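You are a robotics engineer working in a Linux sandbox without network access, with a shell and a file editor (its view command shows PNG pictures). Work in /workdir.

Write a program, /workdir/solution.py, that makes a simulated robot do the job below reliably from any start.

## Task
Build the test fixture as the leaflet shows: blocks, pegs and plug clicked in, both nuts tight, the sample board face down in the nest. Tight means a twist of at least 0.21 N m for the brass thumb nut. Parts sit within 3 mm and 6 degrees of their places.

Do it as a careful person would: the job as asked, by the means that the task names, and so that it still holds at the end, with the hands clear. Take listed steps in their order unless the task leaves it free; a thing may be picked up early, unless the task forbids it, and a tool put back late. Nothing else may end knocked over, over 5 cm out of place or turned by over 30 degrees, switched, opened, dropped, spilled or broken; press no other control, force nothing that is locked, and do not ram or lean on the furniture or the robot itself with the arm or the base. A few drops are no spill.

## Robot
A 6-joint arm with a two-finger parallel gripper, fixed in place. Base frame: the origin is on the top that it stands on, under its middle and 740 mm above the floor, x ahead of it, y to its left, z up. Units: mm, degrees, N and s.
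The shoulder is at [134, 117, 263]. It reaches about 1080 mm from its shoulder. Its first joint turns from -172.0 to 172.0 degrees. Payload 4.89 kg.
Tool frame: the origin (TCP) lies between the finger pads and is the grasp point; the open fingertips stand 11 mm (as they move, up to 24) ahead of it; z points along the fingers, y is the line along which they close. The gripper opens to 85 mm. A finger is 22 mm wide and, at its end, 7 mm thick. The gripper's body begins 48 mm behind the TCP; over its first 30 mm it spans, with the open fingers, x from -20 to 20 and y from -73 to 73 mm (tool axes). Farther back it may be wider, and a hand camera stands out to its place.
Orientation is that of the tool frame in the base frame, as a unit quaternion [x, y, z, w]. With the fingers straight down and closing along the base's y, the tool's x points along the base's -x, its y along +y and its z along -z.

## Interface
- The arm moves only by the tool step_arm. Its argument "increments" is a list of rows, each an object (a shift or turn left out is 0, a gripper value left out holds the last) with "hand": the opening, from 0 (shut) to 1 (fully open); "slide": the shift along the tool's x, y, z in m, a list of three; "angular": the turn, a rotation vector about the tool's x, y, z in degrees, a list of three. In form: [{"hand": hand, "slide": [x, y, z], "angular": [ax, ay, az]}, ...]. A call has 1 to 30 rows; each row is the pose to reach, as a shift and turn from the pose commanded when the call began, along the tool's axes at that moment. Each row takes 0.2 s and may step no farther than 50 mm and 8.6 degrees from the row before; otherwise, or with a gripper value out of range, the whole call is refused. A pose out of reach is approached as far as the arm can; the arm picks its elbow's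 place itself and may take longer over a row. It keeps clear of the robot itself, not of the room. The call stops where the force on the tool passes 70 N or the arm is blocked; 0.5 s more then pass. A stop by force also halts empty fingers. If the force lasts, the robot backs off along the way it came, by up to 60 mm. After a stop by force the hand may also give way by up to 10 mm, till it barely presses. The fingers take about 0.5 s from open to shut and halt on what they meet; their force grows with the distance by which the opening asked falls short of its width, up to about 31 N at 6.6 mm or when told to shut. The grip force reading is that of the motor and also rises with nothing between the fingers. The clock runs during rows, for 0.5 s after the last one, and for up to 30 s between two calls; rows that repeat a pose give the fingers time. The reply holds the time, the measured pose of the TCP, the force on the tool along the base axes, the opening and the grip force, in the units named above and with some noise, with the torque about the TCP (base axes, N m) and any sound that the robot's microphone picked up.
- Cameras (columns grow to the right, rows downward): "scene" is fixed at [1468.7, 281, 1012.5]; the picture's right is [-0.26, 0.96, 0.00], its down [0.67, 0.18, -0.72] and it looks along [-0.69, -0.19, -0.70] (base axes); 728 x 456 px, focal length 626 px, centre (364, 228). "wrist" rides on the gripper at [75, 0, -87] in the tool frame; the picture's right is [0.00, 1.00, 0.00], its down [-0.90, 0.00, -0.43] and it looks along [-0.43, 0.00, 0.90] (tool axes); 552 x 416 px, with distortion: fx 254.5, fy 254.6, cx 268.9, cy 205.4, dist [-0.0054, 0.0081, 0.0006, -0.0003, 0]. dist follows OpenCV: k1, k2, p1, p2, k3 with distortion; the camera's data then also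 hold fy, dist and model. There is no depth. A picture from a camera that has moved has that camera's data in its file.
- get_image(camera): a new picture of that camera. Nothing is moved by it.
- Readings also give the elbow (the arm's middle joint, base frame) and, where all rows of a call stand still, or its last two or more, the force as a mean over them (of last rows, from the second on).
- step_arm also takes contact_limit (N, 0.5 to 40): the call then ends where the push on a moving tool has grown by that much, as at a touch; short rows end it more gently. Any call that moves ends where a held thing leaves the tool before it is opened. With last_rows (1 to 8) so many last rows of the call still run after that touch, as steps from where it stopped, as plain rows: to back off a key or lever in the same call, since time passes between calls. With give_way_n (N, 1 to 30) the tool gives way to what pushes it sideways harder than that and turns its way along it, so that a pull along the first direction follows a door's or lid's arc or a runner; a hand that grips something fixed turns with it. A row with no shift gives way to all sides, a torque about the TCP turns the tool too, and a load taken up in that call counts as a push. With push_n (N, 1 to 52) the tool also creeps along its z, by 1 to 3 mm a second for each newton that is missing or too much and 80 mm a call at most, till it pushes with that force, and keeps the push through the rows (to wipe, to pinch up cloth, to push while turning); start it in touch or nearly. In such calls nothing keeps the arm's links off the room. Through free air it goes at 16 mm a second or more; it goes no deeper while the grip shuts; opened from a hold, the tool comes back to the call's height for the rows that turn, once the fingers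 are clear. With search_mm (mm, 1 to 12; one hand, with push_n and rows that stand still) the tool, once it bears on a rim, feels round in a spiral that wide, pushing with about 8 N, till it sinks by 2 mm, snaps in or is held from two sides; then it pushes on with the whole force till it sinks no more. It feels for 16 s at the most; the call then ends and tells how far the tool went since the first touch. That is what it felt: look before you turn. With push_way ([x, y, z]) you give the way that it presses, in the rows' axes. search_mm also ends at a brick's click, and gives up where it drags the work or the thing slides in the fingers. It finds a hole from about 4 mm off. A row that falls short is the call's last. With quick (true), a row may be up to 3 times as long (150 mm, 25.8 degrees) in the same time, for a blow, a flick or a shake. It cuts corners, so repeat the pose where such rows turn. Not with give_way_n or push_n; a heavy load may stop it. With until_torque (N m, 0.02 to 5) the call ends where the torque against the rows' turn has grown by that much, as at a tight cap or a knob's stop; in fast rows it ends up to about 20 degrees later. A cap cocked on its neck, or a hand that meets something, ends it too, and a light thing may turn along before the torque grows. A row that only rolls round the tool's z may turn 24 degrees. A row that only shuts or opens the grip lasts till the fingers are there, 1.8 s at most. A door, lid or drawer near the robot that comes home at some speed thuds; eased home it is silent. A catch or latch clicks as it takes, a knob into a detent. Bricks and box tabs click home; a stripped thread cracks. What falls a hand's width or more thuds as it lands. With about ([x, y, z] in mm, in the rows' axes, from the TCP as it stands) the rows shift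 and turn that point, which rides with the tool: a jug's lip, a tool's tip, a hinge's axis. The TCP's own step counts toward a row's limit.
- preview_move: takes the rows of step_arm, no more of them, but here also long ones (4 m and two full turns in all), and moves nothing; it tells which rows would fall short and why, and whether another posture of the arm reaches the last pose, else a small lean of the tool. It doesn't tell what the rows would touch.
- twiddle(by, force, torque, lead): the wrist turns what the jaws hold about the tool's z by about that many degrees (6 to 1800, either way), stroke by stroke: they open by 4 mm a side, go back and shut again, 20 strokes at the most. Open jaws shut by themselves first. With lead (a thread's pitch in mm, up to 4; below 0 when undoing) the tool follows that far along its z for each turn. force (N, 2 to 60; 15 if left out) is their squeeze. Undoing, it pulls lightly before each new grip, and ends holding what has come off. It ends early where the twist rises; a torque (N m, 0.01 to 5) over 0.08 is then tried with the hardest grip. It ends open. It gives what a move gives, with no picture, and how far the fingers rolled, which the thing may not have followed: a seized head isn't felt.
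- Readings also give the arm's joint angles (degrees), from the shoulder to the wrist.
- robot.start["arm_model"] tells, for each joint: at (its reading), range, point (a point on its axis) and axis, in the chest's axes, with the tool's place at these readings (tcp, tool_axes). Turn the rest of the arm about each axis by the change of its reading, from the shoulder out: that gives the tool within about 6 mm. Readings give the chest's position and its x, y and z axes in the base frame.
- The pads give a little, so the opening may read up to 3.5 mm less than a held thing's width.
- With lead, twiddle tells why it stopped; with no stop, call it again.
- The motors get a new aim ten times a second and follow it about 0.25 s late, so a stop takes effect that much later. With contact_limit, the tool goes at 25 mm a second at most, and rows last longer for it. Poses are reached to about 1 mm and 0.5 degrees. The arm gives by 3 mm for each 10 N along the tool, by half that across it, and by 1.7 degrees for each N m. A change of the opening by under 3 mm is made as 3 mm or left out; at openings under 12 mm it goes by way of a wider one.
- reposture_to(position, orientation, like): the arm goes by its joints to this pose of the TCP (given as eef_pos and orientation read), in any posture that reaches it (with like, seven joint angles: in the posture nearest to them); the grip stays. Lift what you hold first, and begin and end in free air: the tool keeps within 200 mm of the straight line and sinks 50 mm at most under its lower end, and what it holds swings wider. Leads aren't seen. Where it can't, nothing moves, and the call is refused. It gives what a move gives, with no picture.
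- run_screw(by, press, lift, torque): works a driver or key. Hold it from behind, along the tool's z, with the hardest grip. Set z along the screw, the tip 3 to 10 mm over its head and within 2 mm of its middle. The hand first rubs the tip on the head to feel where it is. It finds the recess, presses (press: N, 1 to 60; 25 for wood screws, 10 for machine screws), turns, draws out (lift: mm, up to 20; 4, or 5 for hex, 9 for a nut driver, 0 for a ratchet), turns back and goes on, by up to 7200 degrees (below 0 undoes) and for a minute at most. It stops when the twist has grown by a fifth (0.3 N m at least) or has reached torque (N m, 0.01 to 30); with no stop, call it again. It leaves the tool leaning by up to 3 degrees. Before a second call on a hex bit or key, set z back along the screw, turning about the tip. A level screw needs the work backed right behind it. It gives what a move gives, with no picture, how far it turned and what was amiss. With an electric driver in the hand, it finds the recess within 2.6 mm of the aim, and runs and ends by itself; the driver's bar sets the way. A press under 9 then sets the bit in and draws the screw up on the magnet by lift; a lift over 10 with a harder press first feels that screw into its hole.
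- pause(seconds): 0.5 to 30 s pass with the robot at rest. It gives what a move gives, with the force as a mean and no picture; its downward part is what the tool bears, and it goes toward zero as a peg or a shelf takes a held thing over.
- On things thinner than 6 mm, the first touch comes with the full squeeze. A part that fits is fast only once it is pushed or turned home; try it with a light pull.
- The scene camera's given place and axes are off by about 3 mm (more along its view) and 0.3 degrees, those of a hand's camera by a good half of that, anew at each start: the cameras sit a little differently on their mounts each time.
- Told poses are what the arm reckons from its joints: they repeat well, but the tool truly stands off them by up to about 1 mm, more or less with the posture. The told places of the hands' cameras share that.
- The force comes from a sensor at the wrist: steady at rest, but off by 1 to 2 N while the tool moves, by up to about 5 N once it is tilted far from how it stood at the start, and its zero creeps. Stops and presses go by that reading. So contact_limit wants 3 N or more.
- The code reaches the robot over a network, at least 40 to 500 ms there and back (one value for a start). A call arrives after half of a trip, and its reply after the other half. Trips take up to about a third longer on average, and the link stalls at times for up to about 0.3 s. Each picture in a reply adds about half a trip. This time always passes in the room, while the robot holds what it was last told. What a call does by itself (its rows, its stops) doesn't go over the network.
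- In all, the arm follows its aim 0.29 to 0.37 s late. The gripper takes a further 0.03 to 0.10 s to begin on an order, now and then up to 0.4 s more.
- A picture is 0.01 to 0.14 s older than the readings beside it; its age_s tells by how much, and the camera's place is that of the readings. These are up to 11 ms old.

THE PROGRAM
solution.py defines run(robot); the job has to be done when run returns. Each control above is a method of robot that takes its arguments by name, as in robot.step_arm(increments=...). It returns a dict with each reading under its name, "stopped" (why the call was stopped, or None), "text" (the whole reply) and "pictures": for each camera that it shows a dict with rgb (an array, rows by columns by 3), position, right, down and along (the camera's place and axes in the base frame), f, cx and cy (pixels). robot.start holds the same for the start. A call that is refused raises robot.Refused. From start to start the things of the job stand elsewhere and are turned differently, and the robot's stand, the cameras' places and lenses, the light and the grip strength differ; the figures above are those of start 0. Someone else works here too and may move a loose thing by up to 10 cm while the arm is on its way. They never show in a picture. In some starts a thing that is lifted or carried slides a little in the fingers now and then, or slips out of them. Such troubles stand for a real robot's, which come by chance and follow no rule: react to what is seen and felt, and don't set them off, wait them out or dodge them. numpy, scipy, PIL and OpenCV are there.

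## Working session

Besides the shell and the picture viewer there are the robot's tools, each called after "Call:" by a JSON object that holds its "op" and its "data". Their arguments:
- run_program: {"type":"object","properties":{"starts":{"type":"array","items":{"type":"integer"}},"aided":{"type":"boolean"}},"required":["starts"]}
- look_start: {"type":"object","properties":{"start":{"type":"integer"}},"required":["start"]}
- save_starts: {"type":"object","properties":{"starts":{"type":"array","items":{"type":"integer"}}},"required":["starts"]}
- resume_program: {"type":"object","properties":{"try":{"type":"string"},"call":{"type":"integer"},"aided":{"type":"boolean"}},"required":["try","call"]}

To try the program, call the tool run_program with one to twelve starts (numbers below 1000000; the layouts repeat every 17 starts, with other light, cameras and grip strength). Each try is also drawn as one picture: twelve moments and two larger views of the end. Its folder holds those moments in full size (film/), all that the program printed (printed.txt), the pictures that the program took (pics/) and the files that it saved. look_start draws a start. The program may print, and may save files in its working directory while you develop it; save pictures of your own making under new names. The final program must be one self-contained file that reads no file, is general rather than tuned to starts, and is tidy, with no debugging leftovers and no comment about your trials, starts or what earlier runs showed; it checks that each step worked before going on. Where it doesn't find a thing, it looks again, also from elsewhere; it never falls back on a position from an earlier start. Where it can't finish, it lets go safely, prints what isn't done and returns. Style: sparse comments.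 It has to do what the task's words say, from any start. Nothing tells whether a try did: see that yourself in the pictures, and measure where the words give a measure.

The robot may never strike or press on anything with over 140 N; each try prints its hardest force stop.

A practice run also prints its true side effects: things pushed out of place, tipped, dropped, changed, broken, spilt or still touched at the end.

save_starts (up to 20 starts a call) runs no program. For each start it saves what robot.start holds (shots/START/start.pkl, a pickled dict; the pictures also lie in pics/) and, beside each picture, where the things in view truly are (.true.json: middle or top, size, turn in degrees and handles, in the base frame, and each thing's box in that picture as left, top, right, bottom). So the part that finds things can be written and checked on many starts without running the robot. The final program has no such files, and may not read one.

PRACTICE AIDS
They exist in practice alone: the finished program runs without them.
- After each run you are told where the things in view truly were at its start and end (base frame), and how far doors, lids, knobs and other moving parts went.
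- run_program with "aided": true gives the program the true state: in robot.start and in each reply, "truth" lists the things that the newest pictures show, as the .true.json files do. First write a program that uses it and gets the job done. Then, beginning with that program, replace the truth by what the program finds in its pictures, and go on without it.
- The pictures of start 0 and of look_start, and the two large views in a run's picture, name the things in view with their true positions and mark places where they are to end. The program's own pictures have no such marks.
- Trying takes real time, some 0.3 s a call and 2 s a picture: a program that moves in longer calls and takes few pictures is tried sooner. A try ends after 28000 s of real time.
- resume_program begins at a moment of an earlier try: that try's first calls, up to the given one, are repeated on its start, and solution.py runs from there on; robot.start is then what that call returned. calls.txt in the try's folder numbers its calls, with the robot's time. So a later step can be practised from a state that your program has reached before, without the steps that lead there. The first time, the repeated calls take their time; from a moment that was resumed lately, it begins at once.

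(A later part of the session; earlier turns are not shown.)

```bash
cd /workdir && cat src/b_arm.py src/c_eye.py
```

```text
# ---------------------------------------------------------------- moving

class Arm:
    def __init__(self, robot, room):
        self.robot, self.room = robot, room
        self.load, self.tucked = None, False
        self.take(robot.start)
        self.aim = self.pose

    def take(self, reply):
        self.reply = reply
        self.pose = shift(*reply['eef_pos'])
        self.pose[:3, :3] = Rotation.from_quat(reply['orientation']).as_matrix()
        self.opening = reply['opening']
        self.force, self.torque = np.array(reply['wrist_force']), np.array(reply['torque'])

    def heard(self, word):
        return any(word in line for line in self.reply['text'].split('\n') if 'heard' in line)

    def call(self, poses, opening=None, **options):
        """One call through the tool poses; returns why it stopped, or None."""
        rows = [{'slide': (move[:3] / 1000).tolist(), 'angular': move[3:].tolist()}
                for move in (between(self.aim, pose) for pose in poses)]
        if opening is not None:
            for row, width in zip(rows, np.broadcast_to(opening, len(rows))):
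                row['hand'] = float(np.clip(width / 85, 0, 1))
        before = self.opening
        self.take(self.robot.step_arm(increments=rows, **options))
        text, stopped = self.reply['text'], self.reply['stopped']
        off = between(poses[-1], self.pose)
        if not stopped and 'out of reach' in text:
            stopped = 'out of reach'
        astray = norm(off[:3]) > 4 or norm(off[3:]) > 2
        self.aim = self.pose if stopped or astray or 'commanded pose' in text or 'push_n' in options else poses[-1]
        if self.load is not None and opening is None and (self.opening < before - 4 or 'left' in (stopped or '')):
            raise Lost('it left the fingers')
        if stopped and 'passed its limit' in stopped:
            raise Trouble('the hand ran into something')
        return stopped

    def follow(self, poses, opening=None, **options):
        for k in range(0, len(poses), 28):
            stopped = self.call(poses[k:k + 28], opening, **options)
            if stopped:
                return stopped
        return None

    def line(self, goal, step=20, twist=6, rest=0, **options):
        return self.follow(straight(self.aim, goal, step, twist) + [goal] * rest, **options)

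    def settle(self, goal, **options):
        """Goes straight to the goal and takes out what is left of the error."""
        if self.line(goal, step=12, rest=1, **options):
            raise Trouble('something is in the way')
        for _ in range(3):
            off = between(goal, self.pose)
            if np.abs(self.pose[:3, 3] - goal[:3, 3]).max() < 0.62 and np.abs(off[3:]).max() < 0.45:
                break
            self.aim = self.pose
            self.line(goal, rest=1)

    def set_opening(self, opening):
        self.call([self.aim], opening)

    def grasp(self, width):
        """Shuts the fingers gently; True if they then hold something of this width."""
        self.call([self.aim] * 3, [width + 3, max(width - 0.5, 12.5), 0])
        return -4 < self.opening - width < 2.5

    def route(self, goal, opening):
        """Tool poses to the goal through free air: up, across by the joints, and down."""
        def clear(poses):
            return self.room.clearance(poses, opening, self.load, tucked=self.tucked)

        start, best, found = self.aim, -99, None
        need = min(2, clear([start]) - 1, clear([goal]) - 1)
        for lift, bow in product((0, 25, 50, 90, 140, 200, 280), (0, 40)):
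            level = min(start[2, 3], goal[2, 3]) + lift
            first, last = (raised(end, max(0, level - end[2, 3])) for end in (start, goal))
            q0, q1 = inverse(first, self.tucked), inverse(last, self.tucked)
            if q0 is None or q1 is None:
                continue
            up, across, down = straight(start, first, 25, 8), self.sweep(q0, q1, bow), straight(last, goal, 25, 8)
            gap = clear(across) if min(pose[2, 3] for pose in across) > level - lift * 0.6 - 12 else -99
            if gap >= need and gap - lift / 100 > best and clear(up + down) >= need:
                best, found = gap - lift / 100, up + [first] * (len(up) > 1) + across + [last] * (len(down) > 1) + down
                if gap >= 14:
                    break
        return found

    @staticmethod
    def sweep(q0, q1, bow):
        count = int(np.abs(q1 - q0).max() / 7) + 2
        while True:
            way = [raised(forward(q0 + t * (q1 - q0))[0], bow * np.sin(np.pi * t)) for t in np.linspace(0, 1, count)]
            steps = np.array([between(a, b) for a, b in zip(way, way[1:])])
            if norm(steps[:, :3], axis=1).max() <= 34 and norm(steps[:, 3:], axis=1).max() <= 7.5:
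                return way[1:]
            count += 1 + count // 5

    def travel(self, goal, opening=None, tucked=False):
        if tucked != self.tucked:
            self.turn_wrist_over(opening)
        way = self.route(goal, max(self.opening, opening or 0))
        if way is None:
            raise Trouble('no free way')
        stopped = self.follow(way + [goal], opening)
        if stopped:
            raise Trouble(stopped)

    def turn_wrist_over(self, opening):
        """Changes between the outward and the tucked wrist, high over the bench."""
        now = inverse(self.aim, self.tucked)
        before = np.array([now[0], 5, 100, 15, np.copysign(24, now[4]), now[5] / 2])
        after = before * (1, 1, 1, 1, -1, 1)
        self.travel(forward(before)[0], opening, self.tucked)
        goal, width = forward(after)[0], self.opening
        self.take(self.robot.reposture_to(position=goal[:3, 3].tolist(), like=np.insert(after, 2, 0).tolist(),
                                          orientation=Rotation.from_matrix(goal[:3, :3]).as_quat().tolist()))
        self.aim, self.tucked = self.pose, self.reply['joint angles'][5] < 0
        if self.load is not None and self.opening < width - 4:
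            raise Lost('it left the fingers')

    def effort(self, *poses, tucked=False):
        """The joint travel through the poses in degrees, endless if one is out of reach; the first may be tucked."""
        joints = [inverse(self.aim, self.tucked), inverse(poses[0], tucked)] + [inverse(pose) for pose in poses[1:]]
        if not all(in_range(q) for q in joints[1:]):
            return np.inf
        return sum(np.abs(b - a).max() for a, b in zip(joints, joints[1:]) if a is not None)


# ---------------------------------------------------------------- seeing

# hue from, hue to, saturation from, saturation to, least brightness (the table has 1)
COLOURS = {
    'base': (84, 128, 0.1, 1, 0.3), 'pink': (305, 358, 0.08, 0.6, 0.4), 'face': (42, 84, 0.06, 0.6, 0.55),
    'red': (352, 380, 0.33, 1, 0.3), 'yellow': (36, 64, 0.33, 1, 0.5), 'blue': (200, 245, 0.2, 1, 0.2),
    'orange': (16, 38, 0.25, 1, 0.5), 'plug': (250, 295, 0.15, 1, 0.2), 'spring': (116, 175, 0.1, 1, 0.15),
    'nut': (30, 66, 0.1, 1, 0.4), 'peg': (0, 360, 0, 0.11, 0.5),
}


def tint_of(images):
    """The colour in which a camera shows the grey table."""
    pixels = np.vstack([image.reshape(-1, 3)[::7] for image in images]).astype(np.float32)
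    pixels = pixels[(pixels.min(axis=1) > 75) & (pixels.max(axis=1) < 245)]
    chroma = pixels / pixels.mean(axis=1, keepdims=True)
    cast = np.median(chroma, axis=0)
    for _ in range(3):
        grey = norm(chroma - cast, axis=1) < 0.08
        cast = np.median(chroma[grey], axis=0)
    return cast * np.median(pixels[grey])


class View:
    """One picture with its camera."""

    def __init__(self, picture, tool=None, opening=0.0):
        self.rgb, self.tool = picture['rgb'], tool
        u, _, vt = np.linalg.svd(np.array([picture['right'], picture['down'], picture['along']]).T)
        self.told = shift(*picture['position'])
        self.told[:3, :3] = u @ vt
        self.focal = np.array([picture['f'], picture.get('fy', picture['f'])])
        self.centre = np.array([picture['cx'], picture['cy']])
        self.dist = picture.get('dist', [0] * 5)
        self.smooth = cv2.GaussianBlur(self.rgb.astype(np.float32), (0, 0), 0.6)
        self.correct(np.zeros(6))
        self.balance(tint_of([self.rgb]) if tool is None else np.full(3, 160.0))
        self.free = np.zeros(self.rgb.shape[:2], np.uint8)
        self.free[4:-4, 4:-4] = 1
        if tool is not None:
            for box in finger_boxes(opening) + [((-20, -40, -75), (20, 40, -48))]:
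                corners = np.array(list(product(*zip(*box))))
                self.hide(apply(tool, np.maximum(corners, (-99, -99, -80))))

    def correct(self, six):
        self.pose = self.told @ nudge(six)

    def balance(self, tint):
        self.hsv = cv2.cvtColor((self.smooth / tint).astype(np.float32), cv2.COLOR_RGB2HSV)
        self.fields = {}

    def hide(self, points):
        hull = cv2.convexHull(np.round(self.project(points)).astype(np.int32))
        cv2.fillConvexPoly(self.free, hull, 0)
        cv2.polylines(self.free, [hull], True, 0, 5)

    def project(self, points):
        local = (np.asarray(points, float) - self.pose[:3, 3]) @ self.pose[:3, :3]
        x, y = np.moveaxis(local[..., :2] / np.maximum(local[..., 2:], 1.0), -1, 0)
        k1, k2, p1, p2, k3 = self.dist
        r2 = np.minimum(x * x + y * y, 4)
        gain = 1 + r2 * (k1 + r2 * (k2 + r2 * k3))
        return np.stack([x * gain + 2 * p1 * x * y + p2 * (r2 + 2 * x * x),
                         y * gain + p1 * (r2 + 2 * y * y) + 2 * p2 * x * y], axis=-1) * self.focal + self.centre

    @staticmethod
    def pick(image, pixels, mode=cv2.INTER_LINEAR):
        pixels = np.clip(np.atleast_3d(pixels.T).T if pixels.ndim == 2 else pixels, -9, 9999).astype(np.float32)
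        return cv2.remap(image, pixels, None, mode)

    def shows(self, pixels):
        u, v = np.moveaxis(np.clip(np.round(pixels), 0, np.array(self.free.shape[::-1]) - 1).astype(int), -1, 0)
        return self.free[v, u] > 0

    def field(self, colour):
        if colour not in self.fields:
            hue, saturation, value = np.moveaxis(self.hsv, -1, 0)
            if colour == 'dark':
                mask = np.clip((0.88 - value) / 0.16, 0, 1) * ((saturation < 0.25) | (value < 0.4))
            else:
                h0, h1, s0, s1, v0 = COLOURS[colour]
                mask = ((hue - h0) % 360 <= h1 - h0) & (saturation >= s0) & (saturation <= s1) & (value >= v0)
            self.fields[colour] = mask.astype(np.float32)
        return self.fields[colour]

    def share(self, colour, points):
        """The share of those points in sight that have the colour, and the share that are in sight."""
        pixels = self.project(points)
        seen = self.shows(pixels)
        if not seen.any():
            return 0.0, 0.0
        return self.pick(self.field(colour), pixels[seen][None]).mean(), seen.mean()

    def edges(self, model, reach):
        """For outline points (place, tangent, wall): the nearest edges, their normals and which are usable."""
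        place, tangent, wall = model[:, :3], model[:, 3:6], model[:, 6:9]
        pixels = self.project(place)
        along = self.project(place + 0.5 * tangent) - pixels
        along /= norm(along, axis=1, keepdims=True) + 1e-9
        across = along[:, ::-1] * (-1, 1)
        offsets = np.arange(-reach - 1, reach + 1.01, 0.25)
        line = pixels[:, None] + offsets[:, None] * across[:, None]
        profile = sum(self.pick(self.smooth, line + k * along[:, None], cv2.INTER_CUBIC) for k in (-1, 0, 1)) / 3
        slope, offsets = norm(profile[:, 6:] - profile[:, :-6], axis=2), offsets[3:-3]
        inner = slope[:, 1:-1]
        peaks = inner * (inner >= slope[:, :-2]) * (inner > slope[:, 2:])
        k = 1 + np.argmax(peaks * np.exp(-0.5 * (offsets[1:-1] / reach) ** 2), axis=1)
        rows = np.arange(len(k))
        a, b, c = slope[rows, k - 1], slope[rows, k], slope[rows, k + 1]
        found = offsets[k] + 0.25 * np.clip(0.5 * (a - c) / np.minimum(a - 2 * b + c, -1e-6), -1, 1)
        facing = (np.cross(wall, tangent) * (self.pose[:3, 3] - place)).sum(axis=1) > 0
        width = np.abs(((self.project(place + wall) - pixels) * across).sum(axis=1))
        usable = self.shows(pixels) & ~(facing & (width > 0.6) & (width < 3.5))
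        return pixels + found[:, None] * across, across, usable, usable & (peaks.max(axis=1) > 8)


def outline(corners, z, wall, spacing=4.0):
    """Points on a level polygon, anticlockwise round solids and clockwise round holes."""
    rows = []
    for a, b in zip(np.array(corners, float), np.roll(corners, -1, axis=0)):
        length = norm(b - a)
        for t in np.linspace(1.5, length - 1.5, max(3, int(length / spacing))) / length:
            rows.append([*(a + t * (b - a)), z, *((b - a) / length), 0, 0, 0, -wall])
    return np.array(rows)


def oblong(lx, ly, z, wall, x=0.0, y=0.0, hole=False, spacing=4.0):
    corners = np.array([(-1, -1), (1, -1), (1, 1), (-1, 1)]) * (lx / 2, ly / 2) + (x, y)
    return outline(corners[::-1] if hole else corners, z, wall, spacing)


def ring(diameter, z, wall, x=0.0, y=0.0, hole=False, count=20):
    angle = np.arange(count) * 2 * np.pi / count
    c, s, way, one = np.cos(angle), np.sin(angle), -1 if hole else 1, np.ones(count)
    return np.c_[x + c * diameter / 2, y + s * diameter / 2, z * one, -s * way, c * way, 0 * one,
                 0 * one, 0 * one, -wall * one]


def posed(pose, model):
    return np.c_[apply(pose, model[:, :3]), model[:, 3:6] @ pose[:3, :3].T, model[:, 6:9] @ pose[:3, :3].T]


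def fit(views, build, count, reaches=(6, 3, 2, 2), stiffness=0.03):
    """Fits the parameters of build(x), an outline, to the views; also gives the share of it that matches."""
    x = np.zeros(count)
    for reach in reaches:
        model = build(x)
        found = [view.edges(model, reach) for view in views]

        def misses(x):
            place = build(x)[:, :3]
            return np.concatenate([((view.project(place[good]) - pixels[good]) * across[good]).sum(axis=1)
                                   for view, (pixels, across, _, good) in zip(views, found)])

        x = least_squares(lambda x: np.r_[misses(x), stiffness * x], x, loss='cauchy', f_scale=0.2 * reach,
                          max_nfev=25).x
    usable = sum(entry[2].sum() for entry in found)
    return x, (np.abs(misses(x)) < 0.7).sum() / max(usable, 12)


def fit_flat(views, model, pose, **options):
    """Refines a pose by sliding and turning it on a level."""
    def moved(x):
        return flat(*(pose[:2, 3] + x[:2]), x[2]) @ shift(*-pose[:2, 3]) @ pose

    x, quality = fit(views, lambda x: posed(moved(x), model), 3, **options)
    return moved(x), quality


def top_view(views, colour, frame, size, z, cell):
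    """A map of the colour on a level: 1 where it is, -1 where it is not, 0 where no view shows the place."""
    x, y = np.meshgrid(*(np.arange(-(half // cell), half // cell + 1) * cell for half in np.array(size) / 2))
    points = apply(frame, np.stack([x, y, 0 * x], axis=-1))
    points[..., 2] = z
    result, steepest = np.zeros(x.shape, np.float32), np.zeros(x.shape)
    for view in views:
        pixels, ray = view.project(points), view.pose[:3, 3] - points
        steep = ray[..., 2] / norm(ray, axis=-1) ** 2 * view.shows(pixels)
        result = np.where(steep > steepest, 2 * view.pick(view.field(colour), pixels) - 1, result)
        steepest = np.maximum(steepest, steep)
    return result


def match(views, pattern, frame, size, yaws, cell=2.0, allowed=None):
    """The best place of a pattern in an area round the frame, and its score from -1 to 1.

    A pattern lists (colour, height, weight, lx, ly, x, y): oblongs that should or should not have a colour.
    """
    half = int(max(np.hypot(abs(x) + lx / 2, abs(y) + ly / 2) for *_, lx, ly, x, y in pattern) / cell) + 2
    gx, gy = np.meshgrid(*[np.arange(-half, half + 1) * cell] * 2)
    stamps = {}
    for colour, z, weight, lx, ly, x, y in pattern:
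        stamp = stamps.setdefault((colour, z), np.zeros(gx.shape, np.float32))
        stamp[(np.abs(gx - x) <= lx / 2) & (np.abs(gy - y) <= ly / 2)] = weight
    total = sum(np.abs(stamp).sum() for stamp in stamps.values())
    padded = np.array(size) + 2 * half * cell
    maps = {key: top_view(views, key[0], frame, padded, key[1], cell) for key in stamps}
    best, place = -2.0, None
    for yaw in yaws:
        spin = cv2.getRotationMatrix2D((half, half), -float(yaw), 1)
        score = sum(cv2.matchTemplate(maps[key], cv2.warpAffine(stamp, spin, stamp.shape), cv2.TM_CCORR)
                    for key, stamp in stamps.items()) / total
        x, y = np.meshgrid(*((np.arange(n) - n // 2) * cell for n in score.shape[::-1]))
        if allowed is not None:
            score[~allowed(apply(frame, np.stack([x, y, 0 * x], axis=-1)))] = -1
        k = np.unravel_index(np.argmax(score), score.shape)
        if score[k] > best:
            best, place = score[k], frame @ flat(x[k], y[k], yaw)
    return flat(*place[:2, 3], yaw_of(place)), best
```

```bash
cd /workdir && cat src/d_find.py src/e_bench.py
```

```text
# ---------------------------------------------------------------- finding the things

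def patch(colour, z, lx, ly, border=12):
    return [(colour, z, -1, lx + 2 * border, ly + 2 * border, 0, 0), (colour, z, 1, lx, ly, 0, 0)]


def board_pattern(face_up, z):
    side = 1 if face_up else -1
    colour = 'face' if face_up else 'dark'
    pattern = [(colour, z, -1, 104, 76, 0, 0), (colour, z, 1.5, 51, 56, -16.3, 0), (colour, z, 1.5, 33, 39, 25.6, 8.5 * side)]
    if face_up:
        pattern += [('face', z, 0, 27, 38, 26.5, 8.5), ('dark', z + 4, 2, 25, 36, 26.5, 8.5),
                    ('dark', z + 4, -2, 14, 24, 26.5, 8.5), ('dark', z + 4, 2, 12, 16, 3.7, -20.3)]
    return pattern


BOARD_CORNERS = [(-42, -28), (9.3, -28), (9.3, -11), (42, -11), (42, 28), (-42, 28)]
PATTERNS = {
    'board': board_pattern(True, TRAY_TOP + 4),
    'base': patch('base', BASE_TOP, 250, 155),
    'spring tray': patch('pink', TRAY_TOP, 220, 100),
    'block tray': patch('pink', TRAY_TOP, 200, 70),
    'plate': patch('dark', PLATE_THICK, 190, 130) + [('dark', PLATE_THICK, 0, 130, 66, 0, 0),
                                                     ('orange', 26, 12, 12, 28, 50, -7)],
}
OUTLINES = {
    'board': outline(BOARD_CORNERS, 2, 4, 3),
    'back': outline([(-41.4, 27.4), (39.2, 27.4), (39.2, -9.4), (9.3, -9.4), (9.3, -27.4), (-41.4, -27.4)], -2, -4, 3),
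    'base': np.vstack([oblong(250, 155, BASE_TOP, 12, spacing=12)]
                      + [oblong(lx, ly, BASE_TOP, 0, x, y, True, 3) for x, y, lx, ly in SLOTS.values()]),
    'spring tray': oblong(220, 100, TRAY_TOP, TRAY_TOP),
    'block tray': oblong(200, 70, TRAY_TOP, TRAY_TOP),
    'leaflet': oblong(420, 300, 0, 0, 0, 150, spacing=10),
    'plate': np.vstack([oblong(190, 130, PLATE_THICK, PLATE_THICK, spacing=6),
                        oblong(45.7, 56.6, PLATE_THICK, PLATE_THICK, -11.45, 0, True)]
                       + [oblong(8.6, 8.6, PLATE_THICK, 0, x, y, True) for x, y in SOCKETS]
                       + [ring(9.3, PLATE_THICK, 0, x, y, True, 10) for x in (-80, 80) for y in (-50, 50)]),
}
LEAST_SCORE = {'spring tray': 0.3, 'block tray': 0.3, 'plate': 0.6, 'board': 0.55}

# a part's colour, and the radius and heights of a core that shows it
CORES = {'red': ('red', 3, 4, 12), 'yellow': ('yellow', 3, 4, 12), 'blue': ('blue', 3, 4, 12),
         'coupler': ('orange', 4, 15, 17), 'plug': ('plug', 5, 12, 30), 'spring': ('spring', 4, 10, 20),
         'peg': ('peg', 3, 8, 14), 'nut': ('nut', 8, 8, 14)}


def core(name):
    _, radius, low, high = CORES[kind_of(name)]
    return np.vstack([ring(2 * radius, z, 0, count=8)[:, :3] for z in np.linspace(low, high, 3)])


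def find_base(views, frame, size):
    """The base's pose; its slots tell which end is which."""
    pose, score = match(views, PATTERNS['base'], frame, size, range(0, 180, 3), 3.0)
    slots = [(x, y + dy, BASE_TOP) for x, y, _, _ in SLOTS.values() for dy in (-8, -4, 0, 4, 8)]

    def shade(candidate):
        total = 0
        for view in views:
            pixels = view.project(apply(candidate, slots))
            total += np.where(view.shows(pixels), view.pick(view.hsv[..., 2], pixels[None])[0], 1).sum()
        return total

    fitted = [fit_flat(views, OUTLINES['base'], pose @ turn('z', a))[0] for a in (0, 180)]
    return min(fitted, key=shade), score


def calibrate(views, base):
    """The base's pose and the hand camera's error on its mount, from views of the base all round."""
    def build(x):
        for view in views:
            view.correct(x[3:])
        return posed(base @ flat(*x[:3]), OUTLINES['base'])

    x, quality = fit(views, build, 9, reaches=(7, 4, 2, 2), stiffness=0.3)
    return base @ flat(*x[:3]), x[3:], quality


def find_leaflet(views, base):
    """Looks behind the base for an outline that is brighter inside than outside."""
    rim = oblong(420, 300, 0, 0, 0, 150, spacing=36)
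    outward = np.cross(rim[:, 3:6], (0, 0, 1))
    best = np.array([0.0, 220.0, 0.0])
    for span, counts, reach in (((200, 150, 40), (21, 25, 21), 9), ((24, 14, 6), (9, 9, 9), 4)):
        tries = best + np.array(list(product(*(np.linspace(-s, s, n) for s, n in zip(span, counts)))))
        poses = np.array([base @ flat(*at) for at in tries]) @ EASEL
        score = 0
        for view in views:
            inner, outer = (view.project((rim[:, :3] + side * reach * outward) @ poses[:, :3, :3].transpose(0, 2, 1)
                                         + poses[:, None, :3, 3]) for side in (-1, 1))
            bright = view.hsv[..., 2] * (1 - view.hsv[..., 1])
            step = np.clip(view.pick(bright, inner) - np.maximum(view.pick(bright, outer), 0.95), -0.1, 0.15)
            score = score + (step * view.shows(inner) * view.shows(outer)).sum(axis=1)
        best = tries[np.argmax(score)]
    return fit_flat(views, OUTLINES['leaflet'], poses[np.argmax(score)], reaches=(4, 3, 2))


# ---------------------------------------------------------------- keeping track of the bench

class Bench:
    """Looks at the things and keeps the room's model up to date."""

    def __init__(self, robot):
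        self.robot, self.room = robot, Room()
        self.arm, self.at = Arm(robot, self.room), self.room.at
        self.lens_error, self.tint = np.zeros(6), None
        self.in_tray = {name: tray for tray, pockets in POCKETS.items() for name in pockets}
        self.done = []

    def snap(self):
        picture = self.robot.get_image(camera='wrist')['pictures']['wrist']
        view = View(picture, self.arm.pose, self.arm.opening)
        if self.tint is None:
            self.tint = tint_of([view.rgb])
        view.correct(self.lens_error)
        view.balance(self.tint)
        return view

    def viewpoint(self, point, distance, headings, tilts=(0, 10, 20, 30, 45)):
        """A free tool pose from which the hand's camera sees the point; headings count from the base's."""
        options = []
        for heading, tilt in product(headings, tilts):
            tool = turn('z', yaw_of(self.at['base']) + heading) @ DOWN @ turn('y', tilt)
            eye = tool @ LENS @ turn('y', 14)
            goal = shift(*(point - apply(eye, (0, 0, distance)))) @ tool
            options.append((10 * abs(tilt) + self.arm.effort(goal), goal))
        options.sort(key=lambda option: option[0])
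        return next((goal for _, goal in options if self.room.clearance([goal], 0) > 10), None)

    def look(self, point, distance, headings=range(0, 360, 45), **options):
        goal = self.viewpoint(point, distance, headings, **options)
        if goal is None:
            raise Trouble('no place to look from')
        self.arm.travel(goal, 0)
        return self.snap()

    def overview(self, x, y=20):
        return self.look(apply(self.at['base'], (x, y, 0)), 440, (90, -90))

    def first_look(self):
        """Finds base and leaflet with the scene camera, then looks closer on the side away from the robot."""
        picture = self.robot.start['pictures']['scene']
        for height in (0, 340, 460, 580):
            if height:
                self.arm.line(raised(self.arm.aim, max(height - self.arm.aim[2, 3], 20)), step=30)
                picture = self.robot.get_image(camera='scene')['pictures']['scene']
            scene = View(picture)
            base, score = match([scene], PATTERNS['base'], np.eye(4), (1800, 1800), range(0, 180, 5), 5.0)
            if score > 0.7:
                break
        if score < 0.4:
            raise Trouble('the base is not in sight')
        base = base @ turn('z', 0 if inv(base)[1, 3] > 0 else 180)
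        self.at['base'] = base = fit_flat([scene], OUTLINES['base'], base, reaches=(8, 6, 3, 2))[0]
        self.at['leaflet'] = leaflet = find_leaflet([scene], base)[0]
        if self.arm.aim[2, 3] < 330:
            self.arm.line(raised(self.arm.aim, 340 - self.arm.aim[2, 3]), step=30)
        for y in range(20, 200, 30):
            goal = self.viewpoint(apply(base, (270 + y, y, 0)), 440, (90, -90))
            if goal is not None and shoulder_gap(leaflet, inverse(goal)[:1]) > 8:
                break
        view = self.overview(270 + y, y)
        seen, quality = fit_flat([view], OUTLINES['base'], base, reaches=(10, 6, 3, 2))
        if quality > 0.6:
            self.at['base'], scene.pose = seen, seen @ inv(base) @ scene.pose
        self.at['leaflet'] = find_leaflet([scene, view], self.at['base'])[0]
        self.find_things([view], ('spring tray', 'plate'), strict=False)
        return view

    def measure_base(self, far):
        """Measures the base and the hand camera's mounting, and finds the loose things."""
        for x in (0, 60, -60):
            views = [far, self.overview(x)]
            self.at['base'], score = find_base(views[1:], self.at['base'], (120, 120))
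            middle = apply(self.at['base'], (0, 0, BASE_TOP))
            close = []
            for heading in (90, 0, 180, -90):
                if len(close) < 3 and self.viewpoint(middle, 230, (heading,), (-10, 0)) is not None:
                    close.append(self.look(middle, 230, (heading,), tilts=(-10, 0)))
            views.append(self.overview(-270))
            self.tint = tint_of([view.rgb for view in views])
            for view in views:
                view.balance(self.tint)
            self.at['base'], self.lens_error, quality = calibrate(views + close, self.at['base'])
            if score > 0.7 and quality > 0.7:
                return views
        raise Trouble('the base could not be measured')

    def find_things(self, views, names, strict=True):
        for name in names:
            others = [other for other in ('base', 'spring tray', 'block tray') if other != name]
            period = 360 if name in ('plate', 'board') else 180
            pose, score = match(views, PATTERNS[name], self.at['base'], (1200, 700), range(0, period, 5), 3.0,
                                self.room.off(others))
            if score > LEAST_SCORE[name]:
                pose = raised(pose, TRAY_TOP + 2) if name == 'board' else pose
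                pose = fit_flat(views, OUTLINES[name], pose)[0]
                if name in POCKETS:
                    pose = max((pose, pose @ turn('z', 180)), key=lambda way: self.filling(name, way, views))
                self.move_to(name, pose)
            elif strict:
                raise Trouble(f'the {name} is not in sight')

    def filling(self, tray, pose, views):
        """How well the colours on a tray agree with the parts that should be in it."""
        return sum(np.prod(view.share(CORES[kind_of(name)][0], apply(pose @ shift(*POCKETS[tray][name]), core(name))))
                   for name, holder in self.in_tray.items() if holder == tray for view in views)

    def move_to(self, name, pose):
        self.at[name] = pose
        if name == 'board' and abs(pose[2, 3] - TRAY_TOP - 2) < 1:
            self.at['rest'] = raised(pose, -pose[2, 3])
        for part, tray in self.in_tray.items():
            if tray == name:
                self.at[part] = pose @ shift(*POCKETS[tray][part])

    def survey(self, names):
        """Looks over the whole bench again."""
        here = apply(inv(self.at['base']), self.arm.aim[:3, 3])[0]
        views = [self.overview(x) for x in sorted((-270, 0, 290), key=lambda x: abs(x - here))]
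        self.find_things(views, names)

    def confirm(self, name, view):
        """Corrects a part's pose from a close view; False if it is not where it was."""
        thing = self.in_tray.get(name, name)
        pose, quality = fit_flat([view], self.outline_of(thing), self.at[thing], reaches=(8, 4, 2, 2))
        if quality < 0.55:
            return False
        self.move_to(thing, pose)
        return thing == name or view.share('pink', apply(self.at[name], core(name)))[0] < 0.4

    def outline_of(self, name):
        if name == 'board' and self.at[name][2, 2] < 0:
            return OUTLINES['back']
        return OUTLINES[name]
```

```bash
cd /workdir && cat src/f_job.py src/z_dev.py
```

```text
# ---------------------------------------------------------------- the job

# width across the jaws, and height of the fingertips over the part's seat
HOLDS = {'red': (44, 2), 'yellow': (44, 2), 'blue': (44, 2), 'coupler': (32, 2), 'plug': (34, 10),
         'peg': (14, 2), 'spring': (16, 9), 'nut': (27.5, 4), 'plate': (14, 16)}
WAYS_ROUND = {'peg': range(0, 360, 90), 'spring': range(0, 360, 30), 'nut': range(0, 360, 30)}
PITCH, TIGHT, TIGHT_ENOUGH = 1.25, 0.38, 0.24


class Grip:
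    """A tool pose in a part's frame, with the middle of the fingertips `depth` beyond the point `tips`."""

    def __init__(self, width, tips, yaw=0.0, tilt=0.0, depth=0.0, cost=0.0):
        self.width, self.cost = width, cost
        self.tool = shift(*tips) @ turn('z', yaw) @ DOWN @ turn('y', tilt) @ shift(z=depth - tip_ahead(width))


def upright_grips(kind):
    """The ways to take an upright part from above."""
    width, height = HOLDS[kind]
    if kind == 'plate':
        return [Grip(width, (-50, 0, height), yaw, tilt, cost=abs(tilt))
                for yaw in (90, -90) for tilt in (0, 10, -10, 20, -20)]
    offsets = (0,) if kind in ('spring', 'nut') else (0, 1.2, -1.2, 2.4, -2.4)
    tilts = (0,) if kind == 'nut' else (0, 8, -8, 16, -16, 25, -25)
    return [Grip(width, apply(turn('z', yaw), (offset, 0, height + 11 * abs(np.sin(np.radians(tilt))))), yaw, tilt,
                 cost=abs(tilt) + abs(offset))
            for yaw, offset, tilt in product(WAYS_ROUND.get(kind, (0, 180)), offsets, tilts)]


def resting_board_grips():
    """Across the board's wide part, or from its label end to its notch where it stands out over the rest."""
    across = [Grip(56, (-27, 0, 0), yaw, tilt, 6, abs(tilt) / 5) for yaw in (0, 180) for tilt in range(-50, 51, 10)]
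    return across + [Grip(51.5, (-16.3, -21, -1), 90 * side, -tilt * side, cost=5 + tilt / 5)
                     for side in (1, -1) for tilt in (15, 22, 30, 38)]


def way_in(tool, length=70):
    return [tool @ shift(z=-back) for back in (0, length / 4, length / 2, length)]


class Job(Bench):
    def __init__(self, robot):
        super().__init__(robot)
        self.held = None
        self.leaflet_home = None

    def plan(self, name, grips, goals):
        """The cheapest grip that is clear at the part and at one of the goals, that goal, and the wrist's posture."""
        place = self.at[name]
        options = [(grip.cost + 30 * tucked + self.arm.effort(place @ grip.tool, goal @ grip.tool, tucked=tucked) / 100,
                    grip, goal, tucked) for grip, goal, tucked in product(grips, goals, (False, True))]
        at_part, best, choice = {}, -0.5, None
        for cost, grip, goal, tucked in sorted(options, key=lambda option: option[0])[:600]:
            if cost < np.inf and (grip, tucked) not in at_part:
                at_part[grip, tucked] = self.clear(name, place, grip, 10, tucked)
            if cost < np.inf and at_part[grip, tucked] > best:
                gap = min(at_part[grip, tucked], self.clear(name, goal, grip, 6))
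                if gap > best + 0.1:
                    best, choice = gap, (grip, goal, tucked)
                if gap > 0.8:
                    break
        if choice is None:
            raise Trouble(f'no room to take the {name}')
        return choice

    def clear(self, name, place, grip, slack, tucked=False):
        tool = place @ grip.tool
        return min(self.room.clearance(way_in(tool), grip.width + slack, None, (name,), tucked),
                   self.room.clearance([tool, raised(tool, 70)], grip.width, None, (name,), tucked))

    def fetch(self, name, grips, goals):
        """Looks at a part from close by, takes it and lifts it; returns the goal that suits the grip."""
        for _ in range(5):
            grip, goal, tucked = self.plan(name, grips, goals)
            before = self.at[name]
            self.arm.travel(way_in(before @ grip.tool)[-1], grip.width + 12, tucked)
            if not self.confirm(name, self.snap()):
                self.search(name)
            elif apart(before, self.at[name]) < 8 and self.clear(name, self.at[name], grip, 10, tucked) > -0.5:
                break
        else:
            raise Trouble(f'the {name} was not found')
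        self.take(name, grip)
        start = self.arm.aim
        self.arm.follow([raised(start, dz) for dz in (3, 6, 10, 14, 20, 30, 45, 60, 70)])
        return goal

    def take(self, name, grip):
        tool = self.at[name] @ grip.tool
        self.arm.line(tool @ shift(z=-32), opening=grip.width + 10)
        self.arm.settle(tool, contact_limit=8)
        if not self.arm.grasp(grip.width):
            self.let_go()
            raise Trouble(f'the {name} was not gripped')
        off = between(tool, self.arm.pose)
        self.hold(name, inv(grip.tool @ shift(off[0], 0, off[2]) @ turn('y', off[4])))
        self.snap()

    def search(self, name):
        self.survey([self.in_tray.get(name, name)])

    def hold(self, name, in_hand):
        self.held, self.in_hand = name, in_hand
        self.arm.load = balls(apply(in_hand, part_points(kind_of(name))), 0)
        self.at.pop(name, None)
        self.in_tray.pop(name, None)

    def let_go(self, place=None, slack=10, back=70):
        if self.held:
            self.at[self.held] = self.arm.pose @ self.in_hand if place is None else place
        self.held = self.arm.load = None
        self.arm.set_opening(self.arm.opening + slack)
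        start = self.arm.aim
        self.arm.follow([start @ shift(z=-back * share) for share in (0.05, 0.12, 0.25, 0.45, 0.7, 1)])

    def carry(self, goal, above):
        """Brings the held part over its goal; returns the tool's pose for the part at the goal."""
        self.arm.travel(raised(goal @ inv(self.in_hand), above))
        self.check_hold()
        return goal @ inv(self.in_hand)

    def check_hold(self):
        self.snap()

    def push(self, force, search):
        down = self.arm.aim[2, :3] * -1
        options = {'push_way': down.tolist()} if down[2] < 0.999 else {}
        if search:
            options['search_mm'] = search
        self.arm.call([self.arm.aim] * 3, push_n=force, **options)

    def height_over(self, tool):
        return self.arm.pose[2, 3] - tool[2, 3]

    def click_in(self, name, place):
        kind = kind_of(name)
        ways = [place @ turn('z', yaw) for yaw in WAYS_ROUND.get(kind, (0, 180))]
        if kind != 'peg':
            ways = [min(ways, key=lambda way: abs(wrap(yaw_of(way) - yaw_of(self.at[name]))))]
        goal = self.fetch(name, upright_grips(kind), ways)
        for search, force in ((3, 30), (5, 36), (7, 42)):
            tool = self.carry(goal, 30)
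            self.arm.settle(raised(tool, TONGUE + 7), contact_limit=10)
            self.push(force, search)
            if self.arm.heard('snap') and self.height_over(tool) < 7:
                self.let_go(goal, 6)
                return
            self.arm.line(raised(self.arm.aim, 25), step=5)
        raise Trouble(f'the {name} did not click in')

    def lower(self, tool, start, limit, force):
        """Lowers the held part over posts or between guides, feeling for the way if it lands on them."""
        self.arm.settle(raised(tool, start), contact_limit=limit)
        for search in (2, 3, 5, 0):
            self.arm.line(shift(*self.arm.aim[:2, 3] - tool[:2, 3], -3) @ tool, step=4, contact_limit=limit)
            if self.height_over(tool) < 2:
                return True
            if search:
                self.push(force, search)
        self.arm.line(raised(self.arm.aim, start + 15 - self.height_over(tool)), step=5)
        return False

    def thread_on(self, name, place, start, limit, force):
        """Lowers a spring or the plate over the posts."""
        kind = kind_of(name)
        goal = self.fetch(name, upright_grips(kind), [place @ turn('z', yaw) for yaw in WAYS_ROUND.get(kind, (0,))])
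        for _ in range(2):
            if self.lower(self.carry(goal, start + 15), start, limit, force):
                self.let_go(goal)
                return
        raise Trouble(f'the {name} did not go down over the posts')

    def screw_on(self, name, place):
        goal = self.fetch(name, upright_grips('nut'), [place @ turn('z', yaw) for yaw in WAYS_ROUND['nut']])
        tool = self.carry(goal, 35)
        self.arm.settle(raised(tool, 19), contact_limit=8)
        self.push(6, 2)
        height = self.height_over(tool)
        if height > 13:
            raise Trouble(f'the {name} did not find its post')
        self.at[name], self.held, self.arm.load = goal, None, None
        seated = flat(*self.arm.pose[:2, 3], 0, tool[2, 3]) @ DOWN
        self.tighten(name, seated @ turn('z', -inverse(seated)[5]), height)
        self.let_go()

    def tighten(self, name, seated, height):
        """Turns the gripped nut down in strokes; `seated` is the tool on the tight nut, its last joint at 0."""
        def tool(roll, turned):
            return raised(seated, max(height - PITCH * turned / 360, 0)) @ turn('z', roll)

        width = HOLDS['nut'][0]
        roll = inverse(self.arm.aim)[5]
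        low = high = roll
        while low > -165 and self.room.clearance([tool(low - 5, 1e4)], width + 10, without=(name,)) > 1:
            low -= 5
        while high < 165 and self.room.clearance([tool(high + 5, 1e4)], width + 10, without=(name,)) > 1:
            high += 5
        turned, twists, zero = 0.0, None, 0.0
        while turned < (height / PITCH + 5) * 360:
            if high - roll < (30 if twists is None else 6):
                self.arm.set_opening(width + 10)
                zero = self.arm.torque[2]
                self.arm.follow([tool(angle, turned) for angle in np.linspace(roll, low, 17)[1:]] + [tool(low, turned)])
                zero = (zero + self.arm.torque[2]) / 2
                roll = low
                if not self.arm.grasp(width):
                    raise Trouble(f'the {name} is no longer in the fingers')
            if twists is None:
                angles = np.linspace(roll, high, int((high - roll) / 16) + 2)[1:]
                if self.arm.call([tool(angle, turned + angle - roll) for angle in angles], until_torque=0.15):
                    twists = []
            else:
                self.arm.call([tool(roll + 3.5, turned)] * 2)
                twists.append(self.arm.torque[2] - zero)
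            now = inverse(self.arm.aim)[5]
            turned, roll = turned + now - roll, now
            # a weak grip rides over the nut's facets; the peaks of the twist then tell how tight it is
            if twists and (twists[-1] > TIGHT or len(twists) > 36 and sorted(twists)[-3] > TIGHT_ENOUGH):
                return
            if twists and len(twists) > 20 and max(twists) < 0.12:
                twists = None
        raise Trouble(f'the {name} does not get tight')

    # ------------------------------------------------------------ the sample board

    def board_to_edge(self):
        """Sets the board on the base with its wide end standing out over the front edge."""
        edge = self.at['base'] @ flat(NEST_X, -65.5, 90, BASE_TOP + 2)
        tool = self.carry(self.fetch('board', resting_board_grips(), [raised(edge, 7)]), 25)
        self.arm.settle(raised(tool, 9), contact_limit=8)
        self.arm.line(raised(tool, -10), step=2, contact_limit=5)
        self.let_go(edge)

    def turn_board_over(self):
        """Takes the overhanging end from the front, rolls it over and lays it on the table."""
        grip = Grip(56, (-28, 0, 0), 180, 76, 11)
        for _ in range(3):
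            before = self.at['board']
            self.arm.travel(before @ grip.tool @ shift(z=-45), 68)
            if not self.confirm('board', self.snap()):
                raise Trouble('the board is not at the edge')
            if apart(before, self.at['board']) < 5:
                break
        self.take('board', grip)
        self.arm.line(raised(self.arm.aim, 80), step=12)
        self.check_hold()
        arc, resting = self.lay_down_arc()
        self.arm.travel(raised(arc[0], 40))
        self.check_hold()
        self.arm.settle(raised(arc[0], 6), contact_limit=6)
        self.arm.follow(arc + arc[-1:])
        self.let_go(resting, 12)

    def lay_down_arc(self):
        """Tool poses that set the coil end on a free spot and pivot the board flat between the fingers."""
        pivot = apply(self.in_hand, (-28, 0, 0))
        options = []
        for x, y, heading in product(range(-90, 91, 30), (-125, -140), range(0, 360, 15)):
            spot = self.at['base'] @ flat(x, y, heading)
            resting = spot @ FACE_DOWN
            boards = [spot @ shift(38, 0, 7) @ turn('y', lean) @ shift(-38) @ turn('x', 180) for lean in np.linspace(45, 9, 20)]
            first = boards[0] @ inv(self.in_hand)
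            arc = [shift(*apply(board, (-28, 0, 0))) @ rotation(first) @ turn('y', swing) @ shift(*-pivot)
                   for board, swing in zip(boards, np.linspace(0, 18, 20))]
            options.append((self.arm.effort(first, arc[-1]) / 20 + abs(x) / 30 + abs(y + 125) / 5, arc, resting))
        solids = self.room.solids(('table',))
        for cost, arc, resting in sorted(options, key=lambda option: option[0]):
            if (cost < np.inf and self.room.gap(solids, balls(apply(resting, part_points('board')), 0)) > 16
                    and self.room.clearance([raised(arc[0], 40), arc[0], *way_in(arc[-1])], 68, without=('table',)) > 8):
                return arc, resting
        raise Trouble('no room to lay the board down')

    def board_into_nest(self):
        nest = self.at['base'] @ flat(NEST_X, 0, 0, BASE_TOP + SPRING_HIGH + PLATE_THICK + 7) @ turn('x', 180)
        grips = [Grip(56, (-3, 0, 0), yaw, 180 + tilt, depth, abs(tilt) / 10 - depth)
                 for yaw, tilt, depth in product((0, 180), (5, -5, 20, -20), (4.5, 4, 3.5, 3, 2))]
        self.fetch('board', grips, [nest])
        self.check_hold()
        if not self.lower(self.carry(nest, 35), 22, 3, 5):
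            raise Trouble('the board did not go into the nest')
        self.let_go(nest, 8)

    # ------------------------------------------------------------ the leaflet

    def leaflet_spot(self, wish, sweep_gap):
        """The place nearest to the wish that the leaflet can be slid to."""
        base, now = self.at['base'], self.at['leaflet']
        foot = apply(inv(EASEL), oblong(420, 192, 4, 0, 0, 96, spacing=15)[:, :3])
        points = np.vstack([part_points('leaflet', 25), foot])
        solids = self.room.solids(('table', 'leaflet'))

        def gap(pose):
            return self.room.gap(solids, balls(apply(pose, points), 0))

        steps = product(range(-40, 181, 20), range(-40, 181, 20), range(-30, 16, 5))
        for dx, dy, yaw in sorted(steps, key=lambda step: norm(np.array(step) * (1, 1, 3))):
            middle = wish[:3, 3] + base[:3, :3] @ (dx, dy, 0)
            goal = shift(*middle) @ turn('z', yaw) @ shift(*-wish[:3, 3]) @ wish
            if apply(inv(base) @ goal, foot)[:, 1].max() < 470 and shoulder_gap(goal) > sweep_gap:
                room = 25 if sweep_gap > 0 else 3
                if gap(goal) > room and all(gap(pose) > min(gap(now) - 2, 3) for pose in straight(now, goal, 20, 5)):
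                    return goal
        raise Trouble('no room for the leaflet')

    def move_leaflet(self, wish, sweep_gap):
        """Takes the leaflet by its top edge and carries it just over the table."""
        place, goal = self.at['leaflet'], self.leaflet_spot(wish, sweep_gap)
        grips = [(abs(tilt) + self.arm.effort(place @ hold, goal @ hold) / 100, hold)
                 for yaw, tilt in product((0, 180), (0, 15, -15, 30, -30))
                 for hold in [shift(0, 300, -3) @ turn('x', -90) @ Grip(6, (0, 0, -22), yaw, tilt).tool]]
        hold = next((hold for _, hold in sorted(grips, key=lambda option: option[0])
                     if self.room.clearance(way_in(place @ hold, 90) + way_in(goal @ hold, 90), 50, without=('leaflet',)) > 15), None)
        if hold is None:
            raise Trouble('the leaflet is out of reach')
        self.arm.travel(place @ hold @ shift(z=-90), 50)
        self.snap()
        self.arm.line(self.at['leaflet'] @ hold @ shift(z=-45))
        self.arm.settle(self.at['leaflet'] @ hold, contact_limit=5)
        self.snap()
        self.arm.set_opening(0)
        if not 1 < self.arm.opening < 14:
            self.let_go(slack=47, back=90)
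            raise Trouble('the leaflet was not gripped')
        self.arm.line(raised(self.arm.aim, 7), step=2)
        self.arm.line(raised(goal @ hold, 7), step=5, twist=1, contact_limit=8)
        self.arm.line(raised(self.arm.aim, -7), step=2, rest=1)
        self.at['leaflet'] = self.arm.pose @ inv(hold)
        self.snap()
        self.let_go(slack=47, back=90)

    # ------------------------------------------------------------ the whole

    def steps(self):
        base = self.at['base']
        plate = base @ shift(NEST_X, 0, BASE_TOP + SPRING_HIGH)
        slot = {name: base @ shift(x, y, BASE_TOP) for name, (x, y, _, _) in SLOTS.items()}
        steps = [(name, self.click_in, slot[name]) for name in ('red', 'yellow', 'blue', 'coupler')]
        steps += [(f'spring {k + 1}', self.thread_on, base @ shift(*post, BASE_TOP), 52, 6, 6)
                  for k, post in enumerate(sorted(THREADED + PLAIN))]
        steps += [('plate', self.thread_on, plate, 30, 8, 8)]
        steps += [(f'nut {k + 1}', self.screw_on, base @ shift(*post, plate[2, 3] + PLATE_THICK))
                  for k, post in enumerate(THREADED)]
        steps += [(f'peg {k + 1}', self.click_in, plate @ shift(*socket, PLATE_THICK)) for k, socket in enumerate(SOCKETS)]
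        return steps + [('plug', self.click_in, slot['plug'])]

    def flip_board(self):
        self.board_to_edge()
        self.turn_board_over()

    def attempt(self, name, step, *arguments):
        for _ in range(3):
            place, tray = self.at[name], self.in_tray.get(name)
            try:
                return step(*arguments)
            except Lost:
                self.held = self.arm.load = None
                self.at[name] = place
                if tray:
                    self.in_tray[name] = tray
                self.look(self.arm.pose[:3, 3] * (1, 1, 0), 230)
        raise Trouble('too many tries')

    def build(self):
        far = self.first_look()
        if shoulder_gap(self.at['leaflet']) < 3:
            self.leaflet_home = self.at['leaflet']
            self.move_leaflet(self.leaflet_home, 18)
        views = self.measure_base(far)
        self.find_things(views, ('spring tray', 'block tray', 'plate', 'board'))
        self.attempt('board', self.flip_board)
        for name, step, *arguments in self.steps():
            self.attempt(name, step, name, *arguments)
            self.done.append(name)
        self.attempt('board', self.board_into_nest)
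        self.look(apply(self.at['base'], (0, 0, 60)), 200)
        if self.leaflet_home is not None:
            self.move_leaflet(self.leaflet_home, -99)


def run(robot):
    Job(robot).build()


# ======================= development hooks
import pickle, sys, inspect, traceback, time as _time
np.set_printoptions(suppress=True, precision=2, linewidth=200)
_TRUE = {'red': 'red probe block', 'yellow': 'yellow probe block', 'blue': 'blue probe block', 'coupler': 'coil coupler', 'plate': 'nest plate',
         'board': 'sample board', 'spring': 'green spring', 'peg': 'white guide peg', 'nut': 'brass thumb nut', 'plug': 'plug', 'leaflet': 'leaflet'}
_log = open('log.txt', 'w')
def log(*a):
    print(*a, file=_log); _log.flush()
def _where():
    return '<'.join(f.function for f in inspect.stack()[2:9] if f.function not in ('run', '_run', 'wrapped', 'build', 'call', 'follow', 'line', 'attempt', '<module>', '<listcomp>', '_run_code', '_run_module_as_main', 'run_path', '_run_module_code'))
class _Spy:
    def __init__(self, robot):
        self.robot, self.start, self.Refused, self.n, self.job = robot, robot.start, robot.Refused, 0, None
        self.k = 0
    def step_arm(self, **k):
        r = self.robot.step_arm(**k); self.k += 1
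        extra = '; '.join(l for l in r['text'].split('\n') if not l.startswith(('chest', 'elbow', 'joint', 'eef', 'orient', 'wrist_f', 'torque', 'opening', 'grip_f', 'time', 'mean f')))
        log('%d t%.0f' % (self.k, r['time']), _where()[:48], len(k['increments']), {a: b for a, b in k.items() if a != 'increments'} or '', r['eef_pos'], 'F', r['wrist_force'], 'tq', r['torque'], 'o', r['opening'], 'g', r['grip_force'], extra)
        return r
    def reposture_to(self, **k):
        r = self.robot.reposture_to(**k); self.k += 1; log(self.k, 'reposture', r['joint angles'], r['opening'], r['stopped']); return r
    def pause(self, **k):
        self.k += 1
        return self.robot.pause(**k)
    def get_image(self, camera):
        r = self.robot.get_image(camera=camera); self.n += 1; self.k += 1
        j = self.job; w = _where()
        name = '%03d_%s_%s' % (self.n, w.split('<')[1 if '<' in w else 0], (j.held or '').replace(' ', ''))
        d = dict(r); d.update(tool=j.arm.pose, opening=j.arm.opening, at=dict(j.at), held=j.held, in_hand=getattr(j, 'in_hand', None), lens=j.lens_error, tint=j.tint, in_tray=dict(j.in_tray))
        pickle.dump(d, open(name + '.pkl', 'wb')); cv2.imwrite(name + '.png', r['pictures'][camera]['rgb'][..., ::-1])
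        s = ''
        if j.held and 'truth' in r:
            kind = kind_of(j.held); P = j.arm.pose @ j.in_hand
            pts = part_points(kind); mid = apply(P, (pts.min(0) + pts.max(0)) / 2)
            T = [t for t in r['truth'] if _TRUE[kind] in t['name']]
            if T:
                t = min(T, key=lambda t: norm(t['centre'] - mid))
                s = 'HELD %s off(tool) %s tilt %s/%.0f yaw %s/%.0f' % (j.held, j.arm.pose[:3, :3].T @ (t['centre'] - mid), t['tilt'], np.degrees(np.arccos(np.clip(P[2, 2], -1, 1))), t['yaw'], yaw_of(P))
        log('%d PIC' % self.k, name, s)
        return r
_run = run
_init = Bench.__init__
def _new_init(self, robot):
    robot.job = self; self.held = None; _init(self, robot)
Bench.__init__ = _new_init
_fit = fit
def fit(*a, **k):
    x, q = _fit(*a, **k); log('      fit', _where()[:50], x, '%.2f' % q); return x, q
_match = match
def match(*a, **k):
    p, q = _match(*a, **k); log('      match', _where()[:50], p[:2, 3], '%.0f %.2f' % (yaw_of(p), q)); return p, q
_tinit = Trouble.__init__
def _new_tinit(self, *a):
    log('TROUBLE', a, _where()); _tinit(self, *a)
Trouble.__init__ = _new_tinit
def run(robot):
    try:
        _run(_Spy(robot))
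    except Exception:
        print(traceback.format_exc().split('\n')[-2]); log(traceback.format_exc())
```

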